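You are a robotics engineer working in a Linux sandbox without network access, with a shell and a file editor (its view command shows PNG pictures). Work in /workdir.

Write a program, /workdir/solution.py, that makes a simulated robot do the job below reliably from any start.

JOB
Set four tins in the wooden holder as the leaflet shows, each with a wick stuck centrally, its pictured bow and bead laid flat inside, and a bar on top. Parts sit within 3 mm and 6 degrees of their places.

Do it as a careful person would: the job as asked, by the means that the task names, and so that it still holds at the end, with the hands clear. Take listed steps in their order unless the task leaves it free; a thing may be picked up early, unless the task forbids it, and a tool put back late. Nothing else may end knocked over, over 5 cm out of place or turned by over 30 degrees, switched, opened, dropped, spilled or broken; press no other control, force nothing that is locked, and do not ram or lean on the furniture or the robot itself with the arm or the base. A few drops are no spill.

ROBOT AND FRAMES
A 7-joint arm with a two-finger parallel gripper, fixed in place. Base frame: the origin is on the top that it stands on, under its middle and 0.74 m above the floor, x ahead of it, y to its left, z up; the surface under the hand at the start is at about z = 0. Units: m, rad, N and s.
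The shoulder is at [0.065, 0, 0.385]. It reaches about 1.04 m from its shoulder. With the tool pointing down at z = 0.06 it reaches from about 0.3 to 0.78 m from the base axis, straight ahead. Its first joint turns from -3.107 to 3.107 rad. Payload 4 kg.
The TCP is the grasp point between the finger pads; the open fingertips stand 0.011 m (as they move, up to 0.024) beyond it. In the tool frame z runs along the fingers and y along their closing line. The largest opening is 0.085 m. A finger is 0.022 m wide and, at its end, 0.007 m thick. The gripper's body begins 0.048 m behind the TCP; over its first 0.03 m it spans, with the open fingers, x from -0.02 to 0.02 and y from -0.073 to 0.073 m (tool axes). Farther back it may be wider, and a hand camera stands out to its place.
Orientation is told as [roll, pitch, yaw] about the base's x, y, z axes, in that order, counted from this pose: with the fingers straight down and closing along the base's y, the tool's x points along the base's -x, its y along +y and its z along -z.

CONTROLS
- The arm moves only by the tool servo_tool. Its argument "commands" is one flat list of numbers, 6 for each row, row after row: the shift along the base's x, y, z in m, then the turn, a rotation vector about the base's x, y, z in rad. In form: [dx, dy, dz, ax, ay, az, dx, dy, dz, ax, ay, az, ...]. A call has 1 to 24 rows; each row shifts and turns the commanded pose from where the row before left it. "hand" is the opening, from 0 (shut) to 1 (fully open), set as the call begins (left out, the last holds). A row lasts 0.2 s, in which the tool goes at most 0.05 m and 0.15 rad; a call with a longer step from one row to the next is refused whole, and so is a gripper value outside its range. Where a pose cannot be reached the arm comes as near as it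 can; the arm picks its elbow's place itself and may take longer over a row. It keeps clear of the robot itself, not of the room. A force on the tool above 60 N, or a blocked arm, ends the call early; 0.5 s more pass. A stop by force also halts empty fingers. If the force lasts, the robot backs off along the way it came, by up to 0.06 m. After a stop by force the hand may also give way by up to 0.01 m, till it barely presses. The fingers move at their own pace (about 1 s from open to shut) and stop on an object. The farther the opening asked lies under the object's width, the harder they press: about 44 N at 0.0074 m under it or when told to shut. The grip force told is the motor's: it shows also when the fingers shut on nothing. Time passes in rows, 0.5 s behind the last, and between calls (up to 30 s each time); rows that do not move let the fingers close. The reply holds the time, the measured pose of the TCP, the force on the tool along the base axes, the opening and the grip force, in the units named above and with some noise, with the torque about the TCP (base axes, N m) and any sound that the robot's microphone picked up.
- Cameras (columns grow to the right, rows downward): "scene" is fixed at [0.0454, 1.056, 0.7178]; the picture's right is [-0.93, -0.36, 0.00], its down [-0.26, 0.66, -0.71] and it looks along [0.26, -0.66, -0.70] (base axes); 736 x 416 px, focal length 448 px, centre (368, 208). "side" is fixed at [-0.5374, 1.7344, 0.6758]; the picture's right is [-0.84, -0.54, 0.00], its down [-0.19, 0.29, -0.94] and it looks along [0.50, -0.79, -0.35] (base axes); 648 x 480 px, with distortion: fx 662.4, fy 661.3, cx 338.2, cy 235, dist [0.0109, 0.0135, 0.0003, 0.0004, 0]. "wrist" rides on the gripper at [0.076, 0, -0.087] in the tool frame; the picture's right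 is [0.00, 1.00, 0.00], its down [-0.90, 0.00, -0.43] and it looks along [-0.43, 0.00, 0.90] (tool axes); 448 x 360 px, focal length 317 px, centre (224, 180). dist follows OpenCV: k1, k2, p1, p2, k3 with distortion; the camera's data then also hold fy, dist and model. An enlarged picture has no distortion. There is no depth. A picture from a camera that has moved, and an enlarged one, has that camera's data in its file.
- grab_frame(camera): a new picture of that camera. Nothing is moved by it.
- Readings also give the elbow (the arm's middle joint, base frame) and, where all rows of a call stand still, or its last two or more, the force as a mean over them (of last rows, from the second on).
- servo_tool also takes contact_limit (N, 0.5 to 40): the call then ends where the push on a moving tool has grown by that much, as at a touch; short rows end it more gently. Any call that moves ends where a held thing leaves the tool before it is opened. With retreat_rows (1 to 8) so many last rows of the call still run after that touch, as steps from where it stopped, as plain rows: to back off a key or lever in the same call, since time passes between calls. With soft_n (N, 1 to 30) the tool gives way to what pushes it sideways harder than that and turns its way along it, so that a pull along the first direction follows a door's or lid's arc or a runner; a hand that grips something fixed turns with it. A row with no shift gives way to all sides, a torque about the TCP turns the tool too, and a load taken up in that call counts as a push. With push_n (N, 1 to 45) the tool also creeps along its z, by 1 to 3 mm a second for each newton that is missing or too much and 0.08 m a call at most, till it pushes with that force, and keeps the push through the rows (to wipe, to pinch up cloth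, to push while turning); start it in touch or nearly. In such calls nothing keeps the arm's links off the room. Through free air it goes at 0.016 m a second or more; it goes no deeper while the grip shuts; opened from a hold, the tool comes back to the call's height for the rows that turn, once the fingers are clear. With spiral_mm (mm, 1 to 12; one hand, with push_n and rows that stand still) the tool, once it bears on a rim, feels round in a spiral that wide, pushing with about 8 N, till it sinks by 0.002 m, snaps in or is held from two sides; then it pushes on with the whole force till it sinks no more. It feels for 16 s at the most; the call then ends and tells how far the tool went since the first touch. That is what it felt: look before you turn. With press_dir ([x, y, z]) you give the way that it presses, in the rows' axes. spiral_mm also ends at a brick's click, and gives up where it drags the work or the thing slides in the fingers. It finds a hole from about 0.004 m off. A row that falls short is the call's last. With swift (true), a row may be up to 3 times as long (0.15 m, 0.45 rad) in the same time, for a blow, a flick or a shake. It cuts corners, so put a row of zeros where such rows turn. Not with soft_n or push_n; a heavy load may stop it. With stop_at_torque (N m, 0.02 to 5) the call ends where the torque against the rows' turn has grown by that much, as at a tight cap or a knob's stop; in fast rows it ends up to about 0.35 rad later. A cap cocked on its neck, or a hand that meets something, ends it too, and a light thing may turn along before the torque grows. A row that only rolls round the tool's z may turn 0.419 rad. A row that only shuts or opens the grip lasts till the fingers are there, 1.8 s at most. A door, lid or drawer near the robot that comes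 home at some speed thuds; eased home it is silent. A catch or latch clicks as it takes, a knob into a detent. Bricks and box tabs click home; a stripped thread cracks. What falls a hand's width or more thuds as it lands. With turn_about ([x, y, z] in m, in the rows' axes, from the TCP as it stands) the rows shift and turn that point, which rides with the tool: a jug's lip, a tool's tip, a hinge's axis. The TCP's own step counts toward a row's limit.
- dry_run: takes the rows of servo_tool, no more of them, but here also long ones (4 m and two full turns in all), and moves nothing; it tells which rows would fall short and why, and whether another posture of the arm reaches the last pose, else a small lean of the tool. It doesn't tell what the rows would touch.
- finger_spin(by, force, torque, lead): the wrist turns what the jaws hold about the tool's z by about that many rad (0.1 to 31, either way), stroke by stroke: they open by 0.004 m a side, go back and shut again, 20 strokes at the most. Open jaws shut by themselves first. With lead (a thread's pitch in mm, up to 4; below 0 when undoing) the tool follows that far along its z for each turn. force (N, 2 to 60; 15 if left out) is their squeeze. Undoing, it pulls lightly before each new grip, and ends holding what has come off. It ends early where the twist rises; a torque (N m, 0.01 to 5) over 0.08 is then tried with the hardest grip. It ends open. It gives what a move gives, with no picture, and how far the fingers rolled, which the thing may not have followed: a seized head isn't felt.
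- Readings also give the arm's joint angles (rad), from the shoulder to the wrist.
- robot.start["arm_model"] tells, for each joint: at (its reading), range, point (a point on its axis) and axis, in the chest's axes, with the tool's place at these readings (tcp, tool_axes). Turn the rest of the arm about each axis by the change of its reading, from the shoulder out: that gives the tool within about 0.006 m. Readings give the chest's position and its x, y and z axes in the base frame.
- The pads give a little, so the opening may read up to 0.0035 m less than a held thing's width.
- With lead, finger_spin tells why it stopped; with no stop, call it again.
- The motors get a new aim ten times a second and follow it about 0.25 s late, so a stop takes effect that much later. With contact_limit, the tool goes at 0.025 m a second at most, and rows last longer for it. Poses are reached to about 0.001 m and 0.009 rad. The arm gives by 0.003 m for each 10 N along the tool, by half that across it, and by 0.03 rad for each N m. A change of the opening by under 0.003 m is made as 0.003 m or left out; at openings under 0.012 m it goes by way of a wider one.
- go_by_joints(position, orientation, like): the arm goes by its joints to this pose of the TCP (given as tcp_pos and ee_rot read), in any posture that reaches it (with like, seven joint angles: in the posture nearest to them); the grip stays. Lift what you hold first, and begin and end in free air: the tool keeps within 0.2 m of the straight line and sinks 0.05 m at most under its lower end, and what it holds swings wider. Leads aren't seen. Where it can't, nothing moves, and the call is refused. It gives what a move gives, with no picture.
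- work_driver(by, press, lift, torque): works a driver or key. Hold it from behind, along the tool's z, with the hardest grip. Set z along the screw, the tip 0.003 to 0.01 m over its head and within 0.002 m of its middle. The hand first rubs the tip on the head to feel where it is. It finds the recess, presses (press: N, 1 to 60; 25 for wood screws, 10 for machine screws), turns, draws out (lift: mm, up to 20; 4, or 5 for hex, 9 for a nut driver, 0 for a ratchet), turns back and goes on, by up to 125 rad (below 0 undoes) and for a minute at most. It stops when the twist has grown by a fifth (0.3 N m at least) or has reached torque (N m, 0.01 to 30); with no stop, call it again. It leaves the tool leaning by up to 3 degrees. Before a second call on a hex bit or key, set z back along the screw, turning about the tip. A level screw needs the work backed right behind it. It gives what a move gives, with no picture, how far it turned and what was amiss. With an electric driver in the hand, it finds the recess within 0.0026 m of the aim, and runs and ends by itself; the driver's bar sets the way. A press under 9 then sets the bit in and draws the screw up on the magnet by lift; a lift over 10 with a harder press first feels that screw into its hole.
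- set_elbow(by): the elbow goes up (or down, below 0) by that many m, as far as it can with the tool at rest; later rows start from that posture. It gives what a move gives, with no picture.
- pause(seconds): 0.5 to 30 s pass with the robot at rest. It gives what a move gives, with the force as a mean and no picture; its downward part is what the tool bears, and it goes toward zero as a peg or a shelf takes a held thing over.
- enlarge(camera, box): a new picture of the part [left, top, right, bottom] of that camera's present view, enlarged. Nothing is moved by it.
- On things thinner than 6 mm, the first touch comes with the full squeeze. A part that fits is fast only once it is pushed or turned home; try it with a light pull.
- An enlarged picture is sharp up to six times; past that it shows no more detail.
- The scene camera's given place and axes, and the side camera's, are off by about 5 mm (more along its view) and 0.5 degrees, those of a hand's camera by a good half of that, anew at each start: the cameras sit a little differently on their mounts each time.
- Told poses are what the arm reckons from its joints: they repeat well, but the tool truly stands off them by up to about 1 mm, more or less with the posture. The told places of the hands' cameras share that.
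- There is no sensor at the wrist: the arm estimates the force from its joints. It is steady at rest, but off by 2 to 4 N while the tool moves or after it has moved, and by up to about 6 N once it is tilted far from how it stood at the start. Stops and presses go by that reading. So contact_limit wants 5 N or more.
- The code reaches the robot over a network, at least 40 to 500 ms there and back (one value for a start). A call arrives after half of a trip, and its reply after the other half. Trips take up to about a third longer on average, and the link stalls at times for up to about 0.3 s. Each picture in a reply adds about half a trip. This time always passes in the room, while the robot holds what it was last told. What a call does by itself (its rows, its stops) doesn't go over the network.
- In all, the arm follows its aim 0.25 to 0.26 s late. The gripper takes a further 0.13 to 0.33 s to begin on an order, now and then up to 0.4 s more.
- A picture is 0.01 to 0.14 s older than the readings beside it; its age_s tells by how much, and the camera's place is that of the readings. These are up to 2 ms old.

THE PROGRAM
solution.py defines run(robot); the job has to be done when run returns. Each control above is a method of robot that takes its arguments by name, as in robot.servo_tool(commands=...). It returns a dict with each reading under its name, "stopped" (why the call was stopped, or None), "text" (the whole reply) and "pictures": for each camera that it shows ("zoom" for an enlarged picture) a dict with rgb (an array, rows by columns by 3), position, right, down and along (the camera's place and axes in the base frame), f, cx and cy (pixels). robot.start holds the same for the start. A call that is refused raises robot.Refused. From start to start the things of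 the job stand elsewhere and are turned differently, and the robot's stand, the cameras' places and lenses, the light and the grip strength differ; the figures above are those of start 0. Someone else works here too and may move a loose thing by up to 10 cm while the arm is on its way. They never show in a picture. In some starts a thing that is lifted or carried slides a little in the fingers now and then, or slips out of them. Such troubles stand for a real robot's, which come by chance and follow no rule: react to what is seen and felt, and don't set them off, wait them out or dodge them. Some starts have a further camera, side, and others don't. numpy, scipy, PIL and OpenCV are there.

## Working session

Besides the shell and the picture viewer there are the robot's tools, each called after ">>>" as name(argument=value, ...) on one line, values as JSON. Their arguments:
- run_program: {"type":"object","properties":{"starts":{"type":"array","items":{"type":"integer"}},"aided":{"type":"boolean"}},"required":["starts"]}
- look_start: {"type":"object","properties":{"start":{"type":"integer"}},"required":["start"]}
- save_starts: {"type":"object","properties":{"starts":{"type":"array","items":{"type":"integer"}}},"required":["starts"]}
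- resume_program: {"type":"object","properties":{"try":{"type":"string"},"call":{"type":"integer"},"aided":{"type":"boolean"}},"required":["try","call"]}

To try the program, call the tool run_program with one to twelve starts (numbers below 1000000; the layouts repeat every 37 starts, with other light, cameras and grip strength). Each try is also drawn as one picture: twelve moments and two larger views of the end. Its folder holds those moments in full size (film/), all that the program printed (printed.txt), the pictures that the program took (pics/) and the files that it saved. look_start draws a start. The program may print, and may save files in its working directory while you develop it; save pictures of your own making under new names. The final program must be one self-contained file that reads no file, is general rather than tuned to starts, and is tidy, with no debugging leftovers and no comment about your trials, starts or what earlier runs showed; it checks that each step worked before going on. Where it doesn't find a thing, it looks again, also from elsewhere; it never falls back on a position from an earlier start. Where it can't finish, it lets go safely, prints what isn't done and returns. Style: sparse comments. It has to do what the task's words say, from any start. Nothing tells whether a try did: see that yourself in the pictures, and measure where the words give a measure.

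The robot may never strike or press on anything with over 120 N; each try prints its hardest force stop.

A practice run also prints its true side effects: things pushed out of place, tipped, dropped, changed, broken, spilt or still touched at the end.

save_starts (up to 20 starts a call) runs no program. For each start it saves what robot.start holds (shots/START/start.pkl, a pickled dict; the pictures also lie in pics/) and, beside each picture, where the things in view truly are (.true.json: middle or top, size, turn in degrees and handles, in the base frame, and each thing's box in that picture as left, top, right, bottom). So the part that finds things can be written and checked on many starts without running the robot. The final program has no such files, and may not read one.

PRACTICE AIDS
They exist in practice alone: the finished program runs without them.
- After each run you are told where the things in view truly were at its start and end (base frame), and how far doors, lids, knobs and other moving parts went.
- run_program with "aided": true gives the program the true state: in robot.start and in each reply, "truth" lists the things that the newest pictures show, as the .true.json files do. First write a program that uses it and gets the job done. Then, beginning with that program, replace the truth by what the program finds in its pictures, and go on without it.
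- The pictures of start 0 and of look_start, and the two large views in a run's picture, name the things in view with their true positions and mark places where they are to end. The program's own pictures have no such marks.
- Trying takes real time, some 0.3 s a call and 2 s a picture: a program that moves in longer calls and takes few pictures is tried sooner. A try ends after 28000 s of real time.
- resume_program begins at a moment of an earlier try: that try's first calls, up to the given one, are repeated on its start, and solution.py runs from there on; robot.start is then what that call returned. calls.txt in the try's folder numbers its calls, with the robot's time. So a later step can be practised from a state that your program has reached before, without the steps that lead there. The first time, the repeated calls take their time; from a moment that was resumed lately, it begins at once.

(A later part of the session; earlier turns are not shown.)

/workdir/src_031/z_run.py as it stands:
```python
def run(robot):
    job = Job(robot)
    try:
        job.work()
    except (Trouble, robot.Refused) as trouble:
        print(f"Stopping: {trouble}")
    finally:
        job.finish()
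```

View /workdir/pics/m.png

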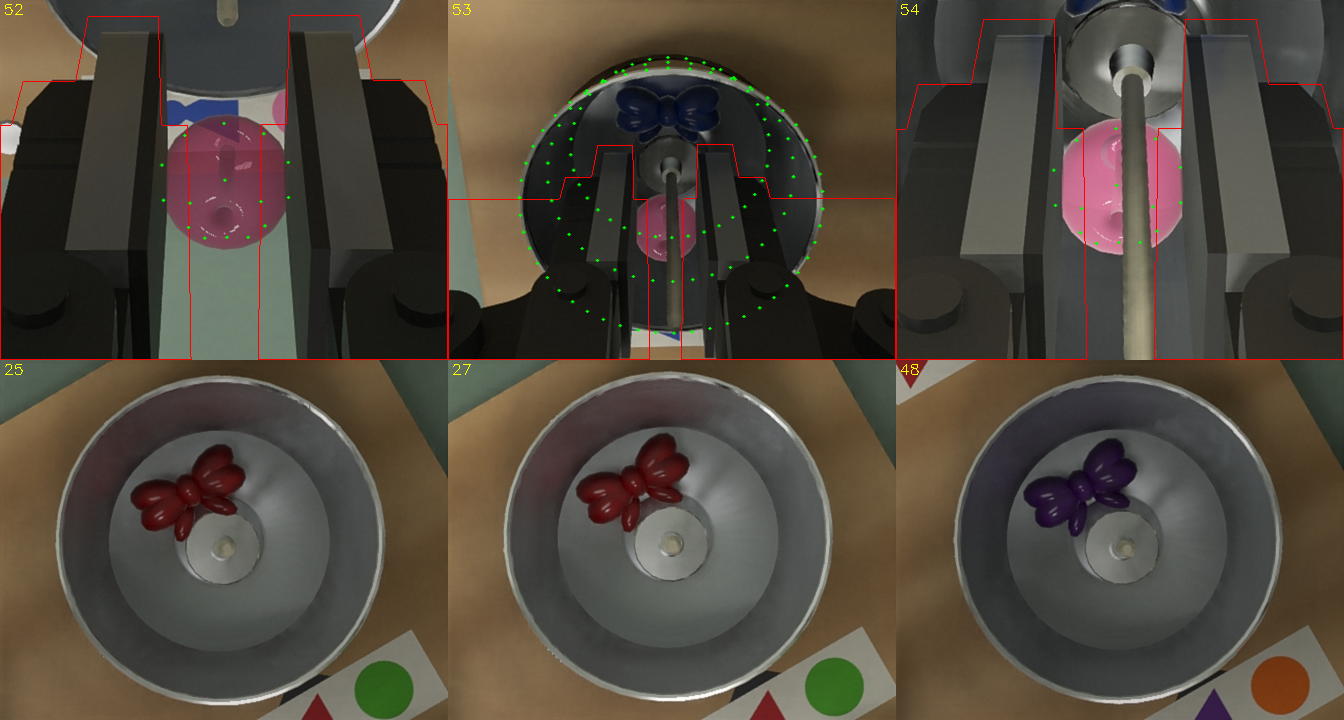

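```bash
cd /workdir; wc -l src/*; cat src/a_head.py src/b_hand.py
```

```text
  104 src/a_head.py
  226 src/b_hand.py
  177 src/c_view.py
  433 src/d_find.py
  178 src/e_world.py
  124 src/f_grips.py
  743 src/g_job.py
    9 src/z_run.py
 1994 total
"""Sets four candle tins in their holder, each with a wick, a bow, a bead and a bar."""
import itertools
from dataclasses import dataclass, field, replace
from functools import cached_property

import cv2
import numpy as np
from scipy import ndimage
from scipy.optimize import least_squares, minimize
from scipy.spatial import cKDTree
from scipy.spatial.transform import Rotation

UP = np.array([0.0, 0.0, 1.0])

# Sizes in metres. The holder's x runs from a label to its pocket, its y along the bars.
HOLDER_LOW, HOLDER_HIGH, HOLDER_TOP = np.array([-0.099, -0.0885]), np.array([0.0885, 0.0885]), 0.014
POCKETS = np.array([[-0.046, 0.043], [0.046, 0.043], [0.046, -0.043], [-0.046, -0.043]])
POCKET_R, POCKET_FLOOR = 0.026, 0.006
LABELS, LABEL_HALF = POCKETS + [-0.041, 0.0], np.array([0.0076, 0.024])
DISCS, SYMBOLS = LABELS + [0.0, -0.0134], LABELS + [0.0, 0.0091]
TIN_R, TIN_FOOT_R, TIN_H, TIN_FLOOR = 0.029, 0.023, 0.026, 0.002
WICK_H, TAB_R, STEM_R = 0.054, 0.0075, 0.00115
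BAR_HALF, BAR_H = np.array([0.038, 0.007]), 0.011
BEAD_R, BEAD_MID = 0.0074, 0.007
BOW_HALF, BOW_H = np.array([0.0065, 0.0115]), 0.008


class Trouble(Exception):
    """A step did not work out."""


def unit(angle):
    return np.array([np.cos(angle), np.sin(angle), 0.0])


def wrap(angle):
    return (angle + np.pi) % (2 * np.pi) - np.pi


def heading(v):
    return np.arctan2(v[1], v[0])


def turn(rotvec):
    return Rotation.from_rotvec(rotvec).as_matrix()


def at_height(p, z):
    return np.array([p[0], p[1], z])


def apart(a, b):
    return float(np.hypot(a[0] - b[0], a[1] - b[1]))


def ring(radius, z, n=36):
    a = np.arange(n) * 2 * np.pi / n
    return np.column_stack([radius * np.cos(a), radius * np.sin(a), np.full(n, z)])


def corners(low, high):
    return np.array(list(itertools.product(*zip(low, high))), float)


def lattice(low, high, step):
    axes = [np.linspace(a, b, int(np.ceil((b - a) / step)) + 1) for a, b in zip(low, high)]
    return np.stack(np.meshgrid(*axes), -1).reshape(-1, len(axes))


@dataclass
class Frame:
    """A place and a heading on the bench."""
    origin: np.ndarray
    yaw: float = 0.0

    def out(self, local, z=0.0):
        local = np.asarray(local, float)
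        return (at_height(self.origin, z) + local[..., :1] * unit(self.yaw)
                + local[..., 1:2] * unit(self.yaw + np.pi / 2))

    def into(self, points):
        d = np.asarray(points)[..., :2] - self.origin[:2]
        return np.stack([d @ unit(self.yaw)[:2], d @ unit(self.yaw + np.pi / 2)[:2]], -1)


class Grid:
    """A square raster about the origin of a frame; columns follow its x and rows its y."""

    def __init__(self, frame, half, step):
        self.frame, self.step, self.mid = frame, step, int(round(half / step))
        axis = np.arange(-self.mid, self.mid + 1) * step
        self.local = np.stack(np.meshgrid(axis, axis), -1)
        self.shape = self.local.shape[:2]

    def points(self, z):
        return self.frame.out(self.local, z)

    def place(self, col, row, z=0.0):
        return self.frame.out((np.array([col, row]) - self.mid) * self.step, z)

    def cell(self, points):
        return self.frame.into(points) / self.step + self.mid


# ---------------------------------------------------------------- the hand and the arm

CAMERA_AT, CAMERA_TILT = np.array([0.076, 0.0, -0.0857]), 0.445
CAMERA_AXES = np.array([[0, 1, 0], [-np.cos(CAMERA_TILT), 0, -np.sin(CAMERA_TILT)],
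                        [-np.sin(CAMERA_TILT), 0, np.cos(CAMERA_TILT)]])
SHOULDER, WRIST_TO_TCP = np.array([0.06, 0.0, 0.385]), 0.3095
FULL_GAP, PAD_HALF = 0.085, 0.011


@dataclass
class Pose:
    """The TCP and the tool's axes (columns: camera side, closing line, fingers)."""
    p: np.ndarray
    axes: np.ndarray

    def out(self, local):
        return self.p + np.asarray(local) @ self.axes.T

    def into(self, points):
        return (np.asarray(points) - self.p) @ self.axes

    def moved(self, shift):
        return Pose(self.p + shift, self.axes)

    def above(self, z):
        return self.moved(max(0.0, z - self.p[2]) * UP)

    def backed(self, distance):
        return self.moved(-distance * self.axes[:, 2])

    @property
    def wrist(self):
        return self.p - WRIST_TO_TCP * self.axes[:, 2] - SHOULDER

    @property
    def tilt(self):
        axis = np.cross(UP, -self.axes[:, 2])
        return axis / max(np.linalg.norm(axis), 1e-9) * np.arccos(np.clip(-self.axes[2, 2], -1, 1))

    @property
    def twist(self):
        """How far the camera is turned from pointing away from the robot."""
        return wrap(heading(turn(-self.tilt) @ self.axes[:, 0]) - heading(self.wrist))


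def tool_axes(side, lean=0.0, toward=0.0):
    """The camera to the heading `side`, the top of the hand leaning to the heading `toward`."""
    upright = np.column_stack([unit(side), unit(side - np.pi / 2), -UP])
    return turn(lean * np.cross(UP, unit(toward))) @ upright


def tip_reach(gap):
    """How far the fingertips stand beyond the TCP."""
    return np.sqrt(0.0575 ** 2 - (gap / 2 - 0.0055) ** 2) - 0.033


def finger_boxes(gap):
    tip, y = tip_reach(gap), gap / 2
    one = [((-PAD_HALF, y, tip - 0.04), (PAD_HALF, y + 0.0075, tip)),
           ((-0.008, y, tip - 0.03), (0.008, y + 0.0135, tip - 0.008)),
           ((-0.0195, y - 0.004, tip - 0.06), (0.0195, y + 0.03, tip - 0.032))]
    other = [((low[0], -high[1], low[2]), (high[0], -low[1], high[2])) for low, high in one]
    return one + other


def body_boxes(gap):
    half = 0.058 + 0.18 * gap
    return [((-0.022, -half, -0.085), (0.022, half, -0.045)),
            ((-0.046, -0.046, -0.35), (0.046, 0.046, -0.07)),
            ((0.03, -0.025, -0.125), (0.105, 0.025, -0.068)),
            ((0.03, -0.047, -0.21), (0.085, 0.047, -0.15)),
            ((-0.075, -0.025, -0.11), (-0.03, 0.025, -0.055))]


def lowest(pose, boxes):
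    return min(pose.out(corners(low, high))[:, 2].min() for low, high in boxes)


def camera_pose(target, distance, side, slant):
    """The pose from which the camera looks at a target; with slant 0 it looks straight down."""
    axes = tool_axes(side, CAMERA_TILT + slant, side + np.pi)
    return Pose(target - axes @ (distance * CAMERA_AXES[2] + CAMERA_AT), axes)


def wrist_bend(pose):
    """The fingers' direction along the forearm, below it and beside it, with the elbow up."""
    wrist, upper, fore = pose.wrist, 0.4207, 0.3144
    span, out = np.linalg.norm(wrist), unit(heading(wrist))
    slope = np.arccos(wrist[2] / span) + np.arccos(np.clip((fore ** 2 + span ** 2 - upper ** 2) / (2 * fore * span), -1, 1))
    forearm, beside = np.sin(slope) * out + np.cos(slope) * UP, np.cross(UP, out)
    return np.array([forearm, np.cross(beside, forearm), beside]) @ pose.axes[:, 2]


def within_reach(pose):
    wrist = pose.wrist
    return (np.linalg.norm(wrist) < 0.725 and np.hypot(*wrist[:2]) > 0.252 and abs(pose.twist) < 2.75
            and wrist_bend(pose)[0] > np.cos(1.95))


def sweep(start, twist, goal):
    """Poses from start to goal that go round the robot and spare the last joint its stop."""
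    a, b = start.wrist, goal.wrist
    swing = wrap(heading(b) - heading(a))
    size = max(np.linalg.norm(goal.p - start.p) / 0.035, np.linalg.norm(b - a) / 0.04, abs(swing) / 0.1,
               np.hypot(goal.twist - twist + swing, np.linalg.norm(goal.tilt - start.tilt)) / 0.12)
    poses = []
    for s in np.linspace(0, 1, int(size) + 2)[1:]:
        bearing = heading(a) + s * swing
        axes = turn(start.tilt + s * (goal.tilt - start.tilt)) @ tool_axes(bearing + twist + s * (goal.twist - twist))
        out = (1 - s) * np.hypot(*a[:2]) + s * np.hypot(*b[:2])
        p = SHOULDER + out * unit(bearing) + WRIST_TO_TCP * axes[:, 2]
        poses.append(Pose(at_height(p, start.p[2] + s * (goal.p[2] - start.p[2])), axes))
    return poses


def line(start, goal, step=0.03):
    spin = Rotation.from_matrix(goal.axes @ start.axes.T).as_rotvec()
    n = int(max(np.linalg.norm(goal.p - start.p) / step, np.linalg.norm(spin) / 0.12)) + 1
    return [Pose(start.p + (goal.p - start.p) * k / n, turn(spin * k / n) @ start.axes) for k in range(1, n + 1)]


def rows_of(start, poses):
    rows = []
    for a, b in zip([start] + poses, poses):
        for c in line(a, b, 0.048):
            rows.append([*(c.p - a.p), *Rotation.from_matrix(c.axes @ a.axes.T).as_rotvec()])
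            a = c
    return rows


class Arm:
    def __init__(self, robot):
        self.robot, self.level = robot, 0.0
        self.note(robot.start)

    def note(self, reply):
        self.reply, self.gap = reply, reply["finger_gap"]
        axes = Rotation.from_euler("xyz", reply["ee_rot"]).as_matrix() @ np.diag([-1.0, 1.0, -1.0])
        self.pose = Pose(np.array(reply["tcp_pos"]) - self.level * UP, axes)
        self.force = np.array(reply["wrist_force"], float)
        return reply["stopped"]

    @property
    def twist(self):
        q = self.reply["joint angles"]
        wound = q[6] + q[4] * np.cos(q[5])
        return wound + wrap(self.pose.twist - wound)

    def send(self, rows, **options):
        """Runs the rows, as far as the arm can follow them; tells why they were stopped, or None."""
        for batch in (np.array(rows[k:k + 24], float) for k in range(0, len(rows), 24)):
            goal = self.pose.p + batch[:, :3].sum(0)
            stopped = self.note(self.robot.servo_tool(commands=batch.ravel().tolist(), **options))
            if stopped or np.linalg.norm(goal - self.pose.p) > 0.02:
                return stopped
        return None

    def at(self, goal, distance, angle):
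        return np.linalg.norm(self.pose.p - goal.p) < distance and np.linalg.norm(self.pose.axes - goal.axes) < 1.41 * angle

    def follow(self, poses, **options):
        return self.send(rows_of(self.pose, poses) + [[0.0] * 6], **options)

    def shift(self, by, step=0.02, **options):
        n = int(np.linalg.norm(by) / step) + 1
        return self.send([[*(np.asarray(by) / n), 0.0, 0.0, 0.0]] * n, **options)

    def rest(self, rows=2):
        return self.send([[0.0] * 6] * rows)

    def open_to(self, gap):
        return self.send([[0.0] * 6], hand=float(np.clip(gap / FULL_GAP, 0, 1)))

    def settle(self, goal):
        """Works off what is left between the TCP and its goal."""
        for _ in range(3):
            miss = goal.p - self.pose.p
            if np.linalg.norm(miss) < 0.0007:
                break
            stopped = self.shift(0.5 * miss)
            if stopped:
                return stopped
        return None

    def glide(self, goal, way):
        """Closes in on a goal along a level way, never turning back: a joint that reverses jumps a little."""
        for most in (0.0004, 0.002, 0.002, 0.002, 0.002):
            left = (goal.p - self.pose.p) @ way
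            stopped = left > 0.00012 and self.shift(min(0.9 * left, most) * way)
            if stopped or left <= 0.00012:
                return stopped
        return None

    @property
    def flipped(self):
        """Whether the forearm has rolled over, so that the wrist's joints are near their stops."""
        return abs(self.reply["joint angles"][4]) > 1.9

    def unflip(self):
        """Rolls the forearm back; the tool swings out a little and returns to its pose."""
        q = self.reply["joint angles"]
        like = [heading(self.pose.wrist), q[1], 0.0, q[3], 0.0, -q[5], wrap(self.twist)]
        try:
            return self.note(self.robot.go_by_joints(position=list(self.reply["tcp_pos"]), orientation=list(self.reply["ee_rot"]),
                                                     like=[float(x) for x in like]))
        except self.robot.Refused:
            return None

    def raise_elbow(self):
        aside = (np.array(self.reply["elbow"]) - SHOULDER) @ unit(heading(self.pose.wrist) + np.pi / 2)
        if abs(aside) > 0.1:
            try:
                self.note(self.robot.set_elbow(by=0.1))
            except self.robot.Refused:
                pass

    def can_follow(self, poses):
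        keep = sorted(set(np.linspace(0, len(poses) - 1, 12).round().astype(int)))
        poses = [self.pose] + [poses[k] for k in keep]
        rows = [[*(b.p - a.p), *Rotation.from_matrix(b.axes @ a.axes.T).as_rotvec()] for a, b in zip(poses, poses[1:])]
        try:
            return "fall short" not in self.robot.dry_run(commands=[float(x) for row in rows for x in row])["text"]
        except self.robot.Refused:
            return False
```

```bash
cd /workdir; cat src/g_job.py src/z_run.py
```

```text
# ---------------------------------------------------------------- the job

# The places along the holder's x, from the middle of a pocket. A bow lies flat only when it is clear of the
# wick's tab, so the wick and the bow each give way by a part of what is allowed.
PLACE = {"tin": 0.0, "wick": 0.0, "bow": 0.00935, "bead": -0.0126, "bar": 0.0}
WICK_OUT, BOW_DROP, BOW_OUTMOST, BOW_CLEAR, BEAD_CLEAR = -0.0019, 0.0104, 0.0116, 0.0129, 0.012
BAR_SEAT = TIN_H - 0.002
GOOD_FIT = {"tin": 0.55, "wick": 0.45, "bow": 0.55, "bead": 0.55, "bar": 0.6}


class Slid(Trouble):
    """The part is still held, but no longer as it was taken."""


class Gone(Trouble):
    """A part that was put in its place is not to be seen there."""

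    def __init__(self, part):
        super().__init__(f"the {part.kind} is not in its place")
        self.part = part


class Job:
    def __init__(self, robot):
        self.robot, self.arm = robot, Arm(robot)
        self.mount = np.zeros(7)
        self.world = None
        self.done = {kind: [None] * 4 for kind in ("tin", "wick", "bow", "bead", "bar")}
        self.play = np.zeros((4, 3))  # how far each tin stands off the middle of its pocket
        self.held = self.grip = None
        self.ghosts, self.surveys, self.patience = [], 0, 6

    # ---- looking

    def picture(self):
        return View(self.robot.grab_frame(camera="wrist")["pictures"]["wrist"], self.arm.gap).mounted(self.mount)

    def enlarged(self, box):
        return self.robot.enlarge(camera="wrist", box=[int(round(x)) for x in box])["pictures"]["zoom"]

    def sharp_picture(self):
        h, w = self.robot.start["pictures"]["wrist"]["rgb"].shape[:2]
        tiles = [[self.enlarged([x, y, x + w / 2, y + h / 2]) for x in (0, w / 2)] for y in (0, h / 2)]
        return View(stitch(tiles), self.arm.gap).mounted(self.mount)

    def close_up(self, point, half):
        lens = self.robot.start["pictures"]["wrist"]
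        size = np.array(lens["rgb"].shape[1::-1], float)
        d = CAMERA_AXES @ (self.arm.pose.into(point) - CAMERA_AT) - self.mount[:3]
        reach = size / 2 * np.clip(2 * lens["f"] * half / d[2] / size[1], 1 / 6, 1)
        middle = np.clip([lens["cx"], lens["cy"]] + lens["f"] * d[:2] / d[2], reach, size - reach)
        return View(self.enlarged([*(middle - reach), *(middle + reach)]), self.arm.gap).mounted(self.mount)

    def refit(self, part, views, **options):
        if part.kind == "wick":
            return fit_wick(views, part, **options)
        if part.kind in ("bow", "bead"):
            return fit_trinket(views, part, self.world.palette, self.world.of("wick"), **options)
        return (fit_tin if part.kind == "tin" else fit_bar)(views, part, **options)

    def look_at(self, part, **options):
        """The part as the hand's camera shows it from where the hand is."""
        half = {"tin": 0.038, "wick": 0.034, "bar": 0.046}.get(part.kind, 0.02)
        if part.kind == "wick":
            options = {"lift": 0.0003, "held": self.held is not None, **options}
        return self.refit(part, [self.close_up(part.middle, half)], **options)

    def go_look(self, point, slants, unlike=()):
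        """Takes the camera to the handiest place over a point; gives the level part of its line of sight."""
        clearance, options = self.world.obstacles(), []
        for (rank, slant), side in itertools.product(enumerate(np.radians(slants)), all_round()):
            pose, way = camera_pose(point, 0.205, side, slant), np.sin(slant) * unit(side)
            if within_reach(pose) and all(np.linalg.norm(way - other) > 0.3 for other in unlike):
                options.append((strain(pose) + 0.15 * abs(pose.twist - self.arm.twist) + 0.2 * rank, pose, way))
        for _, pose, way in sorted(options, key=lambda option: option[0]):
            if clearance(pose, self.arm.gap) > 0.012:
                self.travel(pose)
                return way
        raise Trouble("there is no place to look from")

    def look_round(self, point, half):
        """Close-ups of a place from two sides."""
        views, ways = [], []
        for _ in range(2):
            ways.append(self.go_look(point, (-20, 20, -10, 10, -30), ways))
            views.append(self.close_up(point, half))
        return views

    def inspect(self, k):
        """Looks straight down at pocket k and measures what is in it against its label."""
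        holder, label = self.world.holder, self.world.holder.out(LABELS[k], HOLDER_TOP)
        self.arm.open_to(FULL_GAP)
        self.go_look(self.world.pocket(k), (0, -8, 8))
        view = self.close_up(label, 0.036)
        pixel = find_label(view, holder, k)
        if pixel is None:
            raise Trouble("a label is not where it was")
        off = view.ray_to(pixel, HOLDER_TOP) - label
        tin, bar = self.done["tin"][k], self.done["bar"][k]
        view = self.close_up(tin.middle, 0.05 if bar else 0.034)
        for part in [tin, bar] if bar else self.contents(k):
            seen = self.measure(replace(part, foot=part.foot + off), view)
            if seen.score < GOOD_FIT[part.kind]:
                raise Gone(part)
            shift = at_height(seen.foot - off - part.foot, 0.0)
            for rider in self.contents(k) if part is tin else [part]:
                rider.foot = rider.foot + shift
            part.yaw, part.score = seen.yaw, seen.score
        self.play[k] = tin.foot - self.world.pocket(k)

    def measure(self, part, view):
        """A part in a tin, from above; a bow or a bead is searched for all over the tin."""
        if part.kind == "wick":
            return fit_wick([view], part, (0.002, 0.001, 0.0007), lift=0.0001, sway=0.001, held=True)
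        seen = self.refit(part, [view])
        if seen.score < GOOD_FIT[part.kind] and part.kind in ("bow", "bead"):
            for spot in spot_trinkets([view], (Frame(part.foot), 0.045), self.world.palette, self.world.holder):
                other = self.refit(replace(part, foot=at_height(spot.foot, part.foot[2]), yaw=spot.yaw), [view])
                seen = max(seen, other, key=lambda fit: fit.score)
        return seen

    def overview(self, holder):
        """Pictures of the bench round the holder from well above everything; each call takes others."""
        arm, views = self.arm, []
        arm.open_to(FULL_GAP)
        self.check(arm.shift(max(0.0, 0.31 - arm.pose.p[2]) * UP, 0.04))
        stand = np.vstack([shell(*STAND, 0.02), shell(*POLE, 0.02)])
        frame = Frame(holder.origin, holder.yaw + 0.3 * np.sin(2.0 * self.surveys))
        for row, y in enumerate((-0.32, -0.16, 0.0, 0.16, 0.31)):
            for x in (0.19, 0.0, -0.19)[::1 - 2 * (row % 2)]:
                options = []
                for side, slant in itertools.product(all_round(), np.radians([0, 10, -10, 20, -20, 30, -30])):
                    pose = camera_pose(frame.out([x, y]), 0.41 / np.cos(slant), side, slant)
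                    pose = pose.moved(max(0.0, 0.285 - lowest(pose, body_boxes(arm.gap) + finger_boxes(arm.gap))) * UP)
                    over_bench = min(apart(pose.wrist + SHOULDER, p) for p in np.linspace(SHOULDER, holder.origin, 5)) < 0.3
                    if within_reach(pose) and over_bench and apart(pose.p, holder.origin) < 0.42:
                        habit = 0.15 * abs(pose.twist - 0.8 * np.sin(2.5 * self.surveys)) + 0.1 * abs(pose.twist - arm.twist)
                        options.append((4 * abs(slant) + habit, pose))
                for _, pose in sorted(options, key=lambda option: option[0]):
                    path = sweep(arm.pose, arm.twist, pose)
                    if all(box_gap(p.into(stand), body_boxes(arm.gap)) > 0.03 for p in path[len(path) // 3:]):
                        self.check(arm.follow(path))
                        arm.raise_elbow()
                        arm.rest(1)
                        views.append(self.sharp_picture())
                        break
        self.surveys += 1
        return views

    def find_the_holder(self):
        arm, picture = self.arm, self.robot.start["pictures"]["scene"]
        for swing in (0.4, -0.8, 0.0):
            holder, score = find_holder(View(picture), SHOULDER, 0.8, 0.004, np.radians(np.arange(0, 360, 4)))
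            if score > 0.72:
                return holder
            self.check(arm.shift(max(0.0, 0.33 - arm.pose.p[2]) * UP, 0.04))
            aside = carried(arm.pose, Part("", SHOULDER), SHOULDER, swing)
            self.check(arm.follow(line(arm.pose, aside)))
            picture = self.robot.grab_frame(camera="scene")["pictures"]["scene"]
        raise Trouble("the holder was not found")

    def get_bearings(self):
        """Finds the holder, calibrates the hand's camera on its labels and maps the bench."""
        holder = self.find_the_holder()
        views = self.overview(holder)
        matches = [find_holder(view, holder.origin, 0.04, 0.0015, holder.yaw + np.radians(quarter + np.arange(-6, 6.1, 1.5)))
                   for view in showing(views, holder.origin)[:3] for quarter in (0, 90, 180, 270)]
        holder = max(matches, key=lambda match: match[1])[0]
        self.apply(*calibrate(views, holder), views)
        self.world = World(views, self.holder)
        near, clearance = [], self.world.obstacles()
        for twist, slant, distance, aside in ((0, 0, 0.27, 0), (1.3, -0.35, 0.3, 0.03), (2.4, -0.05, 0.25, 0),
                                              (1.2, 0.1, 0.36, -0.09), (0, -0.45, 0.3, 0), (-1.2, 0.1, 0.33, 0.09),
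                                              (-2.4, -0.27, 0.28, 0), (-1.4, 0, 0.24, 0)):
            side = heading(holder.origin - SHOULDER) + twist
            pose = camera_pose(Frame(holder.origin, side).out([-0.02, aside], HOLDER_TOP), distance, side, slant)
            if within_reach(pose) and clearance(pose, FULL_GAP) > 0.02:
                self.travel(pose)
                near.append(self.picture())
        self.apply(*calibrate(views + near, self.holder), views)
        self.world.holder = self.holder
        self.world.map(views)
        self.take_stock(views)

    def apply(self, mount, holder, views):
        self.mount, self.holder, self.arm.level = mount, holder, mount[6]
        self.arm.note(self.arm.reply)
        for view in views:
            view.mounted(mount)

    def look_again(self):
        views = self.overview(self.world.holder)
        self.world.map(views)
        self.take_stock(views)

    def take_stock(self, views):
        """Lists anew all the parts that are not in their places."""
        world = self.world
        world.parts = [part for part in world.parts if part.placed]
        area, palette = world.area, world.palette

        def fitted(spots):
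            spots = [replace(p, foot=at_height(p.foot, world.floor(p.foot))) for p in spots if not world.cluttered(p.foot)]
            return [self.refit(p, showing(views, p.foot + 0.01 * UP)[:4]) for p in spots[:150]]

        def grounded(wick):
            floor = world.floor(wick.foot)
            flat = abs(wick.foot[2] - floor) < 0.0025 and wick.axis[2] > np.cos(0.05)
            return replace(wick, foot=at_height(wick.foot, floor)) if flat else wick

        def keep(found, most=4):
            for part in sorted(found, key=lambda part: -part.score):
                others = world.of(part.kind)
                known = any(apart(part.middle, other.middle) < 0.009 for other in others + self.ghosts)
                if part.score > GOOD_FIT[part.kind] and len(others) < most and not known:
                    world.parts.append(part)

        keep(fitted(spot_tins(views, area, palette)))
        keep(fitted(spot_bars(views, area, palette, world.holder)))
        if len(world.of("wick")) < 4:
            keep([grounded(wick) for wick in fitted(spot_standing_wicks(views, area, palette)) if wick.score > 0.55])
        if len(world.of("wick")) < 4:
            keep([fit_lying_wick(showing(views, wick.middle)[:4], wick)
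                  for wick in spot_lying_wicks(views, area, palette) if not world.cluttered(wick.middle)])
        keep(fitted(spot_trinkets(views, area, palette, world.holder)), most=12)

    # ---- moving

    def check(self, stopped):
        if stopped:
            raise Trouble(f"the arm was stopped: {stopped}")

    def load(self):
        if self.held is None:
            return []
        local = self.grip.pose.into(np.vstack([body_points(self.held), self.held.foot]))
        return [(local.min(0), local.max(0))]

    def fly(self, goal):
        """Goes to a pose no higher than the things on the way demand."""
        arm, load, clearance = self.arm, self.load(), self.world.obstacles([self.held])
        for height in np.arange(min(arm.pose.p[2], goal.p[2], 0.33), 0.34, 0.012):
            up, over = arm.pose.above(height), goal.above(height)
            path = sweep(up, arm.twist, over)
            if all(clearance(pose, arm.gap, load) > 0.007 and lowest(pose, finger_boxes(arm.gap) + load) > 0.008
                   for pose in path):
                break
        self.check(arm.follow(line(arm.pose, up) + [up] + path + [over] + line(over, goal)))
        arm.raise_elbow()

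    def travel(self, goal):
        arm, bearing = self.arm, heading(self.world.holder.origin - SHOULDER)
        for _ in range(3):
            if arm.flipped:
                self.fly(Pose(at_height(SHOULDER + 0.37 * unit(bearing), 0.2), tool_axes(bearing + np.clip(arm.twist, -2.5, 2.5))))
                self.check(arm.unflip())
            self.fly(goal)
            if arm.at(goal, 0.06, 0.3) and not arm.at(goal, 0.002, 0.015):
                self.check(arm.follow(line(arm.pose, goal)))
            if arm.at(goal, 0.005, 0.05) and not arm.flipped:
                break
        if not arm.at(goal, 0.005, 0.05):
            raise Trouble("the arm did not reach its pose")

    def approach(self, goal, way, last=0.008):
        """Goes along `way` to `last` before a pose and lines up with it there."""
        before = goal.moved(-last * way)
        self.check(self.arm.follow(line(self.arm.pose, before, 0.015)))
        self.check(self.arm.settle(before))

    def feel(self, by):
        """Goes on gently; tells whether that ended at a touch. A true touch stops the hand twice, or holds it back."""
        arm, way = self.arm, by / np.linalg.norm(by)
        goal, touch = arm.pose.p + by, None
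        while arm.shift(by, 0.003, contact_limit=5):
            if self.held and not self.holding():
                raise Trouble(f"the {self.held.kind} slipped out")
            left = (goal - arm.pose.p) @ way
            if left < 0.0015 or (touch is not None and touch - left < 0.001):
                return True
            by, touch = left * way, left
        left = (goal - arm.pose.p) @ way
        if left > 0.0016:
            self.check(arm.shift(-left * way))
        return left > 0.0016

    def holding(self):
        return abs(self.arm.gap - self.grip.width) < (0.0012 if self.grip.width < 0.01 else 0.0022)

    # ---- taking

    def aim(self, kind, k):
< truncated lines 293-437 >
...se(by or self.grip.wide - self.grip.width)
        self.check(self.arm.shift(-0.065 * self.arm.pose.axes[:, 2], 0.012))

    # ---- putting down

    def free_spots(self, part):
        """Bare places on the bench with room all round, the handiest first."""
        world = self.world
        spots = world.holder.out(lattice((-0.3, -0.3), (0.3, 0.3), 0.02))
        taken = np.vstack([world.fixtures, world.furniture] + [body_points(p) for p in world.parts if p is not part])
        room = cKDTree(taken[:, :2]).query(spots[:, :2])[0] - (0.03 if part.kind in ("tin", "bar") or part.lying else 0.01)
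        out = np.linalg.norm((spots - SHOULDER)[:, :2], axis=1)
        costs = (4 * ramp(room, 0.07 if part.lying else 0.045, 0.01) + 10 * np.maximum(abs(out - 0.47) - 0.1, 0)
                 + 2 * np.linalg.norm(spots - part.foot, axis=1) + np.linalg.norm(spots - world.holder.origin, axis=1))
        return [spots[k] for k in np.argsort(costs) if room[k] > 0.012 and not world.cluttered(spots[k])
                and world.floor(spots[k]) == 0]

    def park(self):
        """Sets the held part down on the bench, where it can be taken in a better grip."""
        arm, part, grip = self.arm, self.held, self.grip
        goal, height = part, 0.0
        if grip.rights:
            spin = Rotation.align_vectors([UP], [part.axis])[0].as_matrix()
            grip = replace(grip, pose=Pose(part.foot + spin @ (grip.pose.p - part.foot), spin @ grip.pose.axes))
            goal = replace(part, axis=UP.copy())
        elif part.lying:
            height = max(TAB_R, part.foot[2] - lowest(grip.pose, finger_boxes(grip.width)))
        best = (np.inf, None, None)
        for rank, spot in enumerate(self.free_spots(part)[:40:3]):
            places = [(at_height(spot - goal.lying * WICK_H / 2 * unit(a), height + 0.0007), a) for a in all_round(12)]
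            if goal.lying or part.kind in ("bow", "bar"):
                places = [place for place in places if self.handy(replace(goal, foot=place[0], yaw=place[1]))]
            cost, pose, place = self.best_pose(goal, grip, places, [part])
            best = min(best, (cost + 0.05 * rank, pose, place), key=lambda option: option[0])
            if best[0] < 0.3 + 0.05 * rank:
                break
        if best[0] > 4:
            raise Trouble(f"there is no room to set a {part.kind} down")
        _, pose, (foot, yaw) = best
        self.travel(pose.moved(0.025 * UP))
        self.approach(pose, -UP, 0.01)
        self.feel(pose.p - arm.pose.p)
        if goal.lying:
            part.foot, part.yaw, part.axis = at_height(foot, TAB_R), yaw, np.cos(0.12) * unit(yaw) - np.sin(0.12) * UP
        else:
            part.foot, part.yaw, part.axis = at_height(foot, 0.0), yaw, UP.copy()
        self.let_go()

    def handy(self, part):
        """Whether a part that lay so could be taken in the grip that it needs next."""
        if part.lying:
            part = replace(part, foot=at_height(part.foot, TAB_R), axis=np.cos(0.12) * unit(part.yaw) - np.sin(0.12) * UP)
        clearance = self.world.obstacles([self.held])
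        return any((grip.direct or grip.rights) and within_reach(grip.pose) and within_reach(grip.hover)
                   and strain(grip.pose) < 0.3 and min(clearance(p, grip.wide) for p in (grip.pose, grip.hover)) > 0.005
                   for grip in GRIPS[part.kind](part, self.world))

    def carry_over(self, k, rise):
        """Brings the held part above its place in pocket k; gives that place."""
        _, pose, place = self.best_pose(self.held, self.grip, self.places(self.held, self.grip, k), self.contents(k))
        if pose is None:
            raise Slid(f"the {self.held.kind} cannot reach its place in this grip")
        self.travel(pose.moved(rise * UP))
        return place

    def touch_down(self, k, slack):
        """Sets the held part on the tin's floor until it is seen to stand in its place there."""
        arm, part, way = self.arm, self.held, -unit(self.world.holder.yaw)
        self.sight(k)
        goal = self.line_up(self.aim(part.kind, k))
        self.check(arm.shift(at_height(goal.p - 0.0016 * way - arm.pose.p, 0.0)))
        for attempt in range(5):
            self.approach(goal.moved(-0.0016 * way), -UP, 0.002 if attempt else 0.003)
            self.check(arm.glide(goal, way))
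            if not self.feel(-0.009 * UP) or abs(arm.pose.p[2] - goal.p[2]) > (0.005 if part.kind == "wick" else 0.0025):
                raise Slid(f"the {part.kind} does not meet the tin's floor where it should")
            self.sight(k)
            aim = self.aim(part.kind, k)
            seen = self.look_at(replace(self.in_hand(), foot=at_height(self.in_hand().foot, aim[2])))
            if seen.score < 0.8 * GOOD_FIT[part.kind]:
                raise Slid(f"the {part.kind} has slid in the fingers")
            part_off = Frame(aim, self.world.holder.yaw).into(seen.foot)
            if inside(part_off, np.multiply(slack, 1 + attempt / 3)):
                break
            goal = arm.pose.moved(at_height(aim - seen.foot, 0.0))
        return at_height(seen.foot, aim[2])

    def put_tin(self, k):
        arm = self.arm
        foot, _ = self.carry_over(k, 0.02)
        goal = self.line_up(foot)
        self.approach(goal, -UP, 0.011)
        self.feel(goal.p - 0.002 * UP - arm.pose.p)
        if arm.pose.p[2] > goal.p[2] + 0.003:
            raise Slid("the tin does not go into its pocket")
        self.let_go(0.01)
        return foot, 0.0

    def put_wick(self, k):
        self.carry_over(k, 0.035)
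        for attempt in range(4):
            try:
                foot = self.touch_down(k, (0.0004, 0.0009))
            except Trouble:
                foot = at_height(self.in_hand().foot, self.aim("wick", k)[2])
                if not self.holding() or not self.lifts_tin(k):
                    raise
                break
            self.check(self.arm.shift(-(0.0015 + 0.0004 * attempt) * UP, 0.001))
            self.arm.rest(12)
            if self.lifts_tin(k):
                break
        else:
            raise Slid("the wick does not stick")
        self.let_go(0.012)
        return foot, 0.0

    def lifts_tin(self, k):
        """Lifts the held wick a little; if the tin comes up with it, sets that down again."""
        arm, tin, low = self.arm, self.done["tin"][k], self.arm.pose
        self.check(arm.shift(0.011 * UP, 0.002))
        view, merits = [self.close_up(tin.middle, 0.042)], []
        for by in (arm.pose.p - low.p, 0.0):
            seen = fit_tin(view, replace(tin, foot=tin.foot + by), (0.002, 0.001))
            merits.append(seen.score - apart(seen.foot, tin.foot + by) / 0.005)
        if merits[0] > merits[1]:
            self.check(arm.shift(low.p + 0.0012 * UP - arm.pose.p, 0.002))
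        return merits[0] > merits[1]

    def put_bow(self, k):
        """The fingers straddle the wick and drop the bow from as low as they fit into the tin."""
        arm = self.arm
        _, yaw = self.carry_over(k, 0.064)
        tin = self.sight(k)
        foot = Frame(tin.foot, yaw).out([BOW_DROP, 0], tin.foot[2] + TIN_FLOOR)
        goal = self.line_up(foot + 0.0095 * UP, yaw)
        self.approach(goal, -UP, 0.056)
        self.approach(goal, -UP, 0.018)
        if self.feel(goal.p - arm.pose.p) and arm.pose.p[2] > goal.p[2] + 0.004:
            raise Slid("the bow does not go into the tin")
        for _ in range(3):
            self.release(0.003)
            arm.open_to(0.016)
            if arm.gap < 0.019:
                break
        self.check(arm.shift(0.065 * UP, 0.012))
        return foot, yaw

    def put_bead(self, k):
        self.carry_over(k, 0.064)
        foot = self.touch_down(k, (0.0005, 0.001))
        self.release(0.003)
        self.check(self.arm.shift(0.012 * UP, 0.003))
        self.check(self.arm.shift(0.058 * UP, 0.012))
        return foot, 0.0

    def put_bar(self, k):
        arm, wick = self.arm, self.done["wick"][k]
        foot, yaw = self.carry_over(k, 0.042)
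        self.sight(k)
        foot, tip = self.aim("bar", k), wick.foot + WICK_H * wick.axis
        over = self.line_up(tip, yaw)
        self.approach(over, -UP, 0.003)
        if self.feel(-0.016 * UP):
            self.check(arm.shift(0.02 * UP))
            raise Slid("the bar does not go over the wick")
        goal = over.moved(foot - tip)
        self.approach(goal, -UP, 0.005)
        self.feel(goal.p - 0.002 * UP - arm.pose.p)
        if arm.pose.p[2] > goal.p[2] + 0.003:
            raise Slid("the bar does not sit down on the tin")
        self.let_go(0.008)
        return foot, yaw

    # ---- checking and correcting

    def twist_off(self, part):
        """How far a part is turned from its place."""
        yaw = part.yaw - self.world.holder.yaw
        return {"bow": wrap(yaw), "bar": wrap(2 * yaw - np.pi) / 2}.get(part.kind, 0.0)

    def misfit(self, part, k):
        """The share of what is allowed that a part is off its place, by the pocket or by the tin."""
        place = self.done["tin"][k].foot + PLACE[part.kind] * unit(self.world.holder.yaw)
        off = max(apart(part.foot, place), apart(part.foot, place - self.play[k]))
        return max(np.hypot(off, 0.0013 * (part.kind == "bow")) / 0.003, abs(self.twist_off(part)) / np.radians(6))

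    def bow_lies_well(self, k):
        bow, wick = self.done["bow"][k], self.done["wick"][k]
        clear = apart(bow.foot, wick.foot) > min(BOW_CLEAR, apart(self.aim("bow", k), wick.foot)) - 0.00025
        return clear and self.misfit(bow, k) < 0.92 and abs(self.twist_off(bow)) < np.radians(3)

    def drag(self, k):
        """Presses the fingertips on the bow, astride the wick, and draws it toward its place."""
        arm, bow, wick = self.arm, self.done["bow"][k], self.done["wick"][k]
        shift = at_height(self.aim("bow", k) - bow.foot, 0.0)
        way = shift / np.linalg.norm(shift)
        shift, spin = way * min(0.004, shift @ way), np.clip(-self.twist_off(bow), -0.25, 0.25)
        along = heading(bow.foot + shift / 2 - wick.foot) - spin / 2
        spot = bow.foot + 0.0055 * unit(along) + (BOW_H - 0.0002) * UP
        poses = [pad_on(spot, tool_axes(along + flip), 0.0105, edge) for flip, edge in ((0, PAD_HALF), (np.pi, -PAD_HALF))]
        start = min(poses, key=lambda pose: strain(pose) + 0.05 * abs(pose.twist - arm.twist) + 9 * (not within_reach(pose)))
        arm.open_to(0.0105)
        self.travel(start.moved(0.056 * UP))
        self.approach(start.moved(-0.001 * way), -UP, 0.004)
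        self.check(arm.shift(0.0007 * way))
        if self.feel(-0.008 * UP):
            goal = carried(arm.pose, bow, bow.foot + shift, bow.yaw + spin)
            self.check(arm.shift(-0.0009 * UP))
            halfway = Pose(at_height(goal.p - 0.5 * shift, arm.pose.p[2]), goal.axes)
            if abs(spin) > 0.02 or shift @ way > 0.002:
                self.check(arm.follow(line(arm.pose, halfway, 0.001)))
            self.check(arm.glide(goal, way))
            bow.foot, bow.yaw = bow.foot + shift, bow.yaw + spin
        self.check(arm.shift(0.06 * UP, 0.016))

    def confirm(self, k):
        """Measures what is in pocket k, and draws the bow into its place."""
        self.inspect(k)
        for _ in range(8):
            if not self.done["bow"][k] or self.done["bar"][k] or self.bow_lies_well(k):
                break
            self.drag(k)
            self.inspect(k)

    # ---- the steps

    def loose(self, kind, k):
        parts = self.world.of(kind, placed=False)
        if kind in ("bow", "bead"):
            inks = self.world.palette.inks[kind]

            def unlike(part, ink):
                return np.linalg.norm((part.tone - ink)[1:])

            parts = [part for part in parts if unlike(part, inks[k]) < min(0.45, 0.1 + min(unlike(part, ink) for ink in inks))]
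        return parts

    def in_the_way(self, k):
        """Loose parts where the tin of pocket k has to go."""
        return [part for part in self.world.parts if not part.placed and part.kind != "tin"
                and np.linalg.norm((body_points(part) - self.world.pocket(k))[:, :2], axis=1).min() < TIN_R + 0.005]

    def unload(self):
        """Puts down what is still held and gets the hand clear; tells whether a part was set down in good order."""
        arm = self.arm
        if self.held and self.holding():
            try:
                self.check(arm.shift(0.02 * UP))
                self.park()
                return True
            except Trouble:
                arm.shift(-max(0.0, lowest(arm.pose, finger_boxes(arm.gap) + self.load())) * UP, 0.004, contact_limit=5)
                arm.open_to(arm.gap + 0.004)
        self.held = None
        arm.shift(0.04 * UP)
        return False

    def put(self, kind, k):
        """Fetches a part for pocket k; tells whether it went there, or only to where it is handier."""
        blocking = self.in_the_way(k) if kind == "tin" else []
        parts = blocking or self.loose(kind, k)
        if not parts:
            raise Trouble(f"no {kind} was found")
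        if kind == "bar":
            wick = self.done["wick"][k]
            wick.axis = fit_wick(self.look_round(wick.middle, 0.036), wick, lift=0.0005, sway=0.05).axis
        self.take(parts, None if blocking else k)
        part = self.held
        if blocking or not self.grip.direct:
            self.park()
            return False
        part.foot, part.yaw = getattr(self, "put_" + kind)(k)
        part.axis, part.placed, self.done[kind][k] = UP.copy(), True, part
        return True

    def step(self, kind, k):
        setbacks = 0
        for _ in range(20):
            try:
                if self.done[kind][k] or self.put(kind, k):
                    self.confirm(k)
                    return
            except Trouble as trouble:
                print(f"{kind} {k + 1}: {trouble}")
                setbacks += 1
                if setbacks == self.patience:
                    break
                if isinstance(trouble, Gone):
                    trouble.part.placed, self.done[trouble.part.kind][k] = False, None
                if not self.unload():
                    self.look_again()
        raise Trouble(f"{kind} {k + 1} could not be put in")

    def work(self):
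        for kind, k in itertools.product(self.done, range(4)):
            if not self.done[kind][k]:
                self.step(kind, k)

    def finish(self):
        self.unload()
        self.arm.shift(max(0.0, 0.2 - self.arm.pose.p[2]) * UP, 0.03)
        undone = [f"{kind} {k + 1}" for kind, parts in self.done.items() for k, part in enumerate(parts)
                  if not part or self.misfit(part, k) > 1]
        print("Not done: " + ", ".join(undone) if undone else "All four tins are ready.")


def run(robot):
    job = Job(robot)
    try:
        job.get_bearings()
        job.work()
    except (Trouble, robot.Refused) as trouble:
        print(f"Stopping: {trouble}")
    finally:
        job.finish()
```

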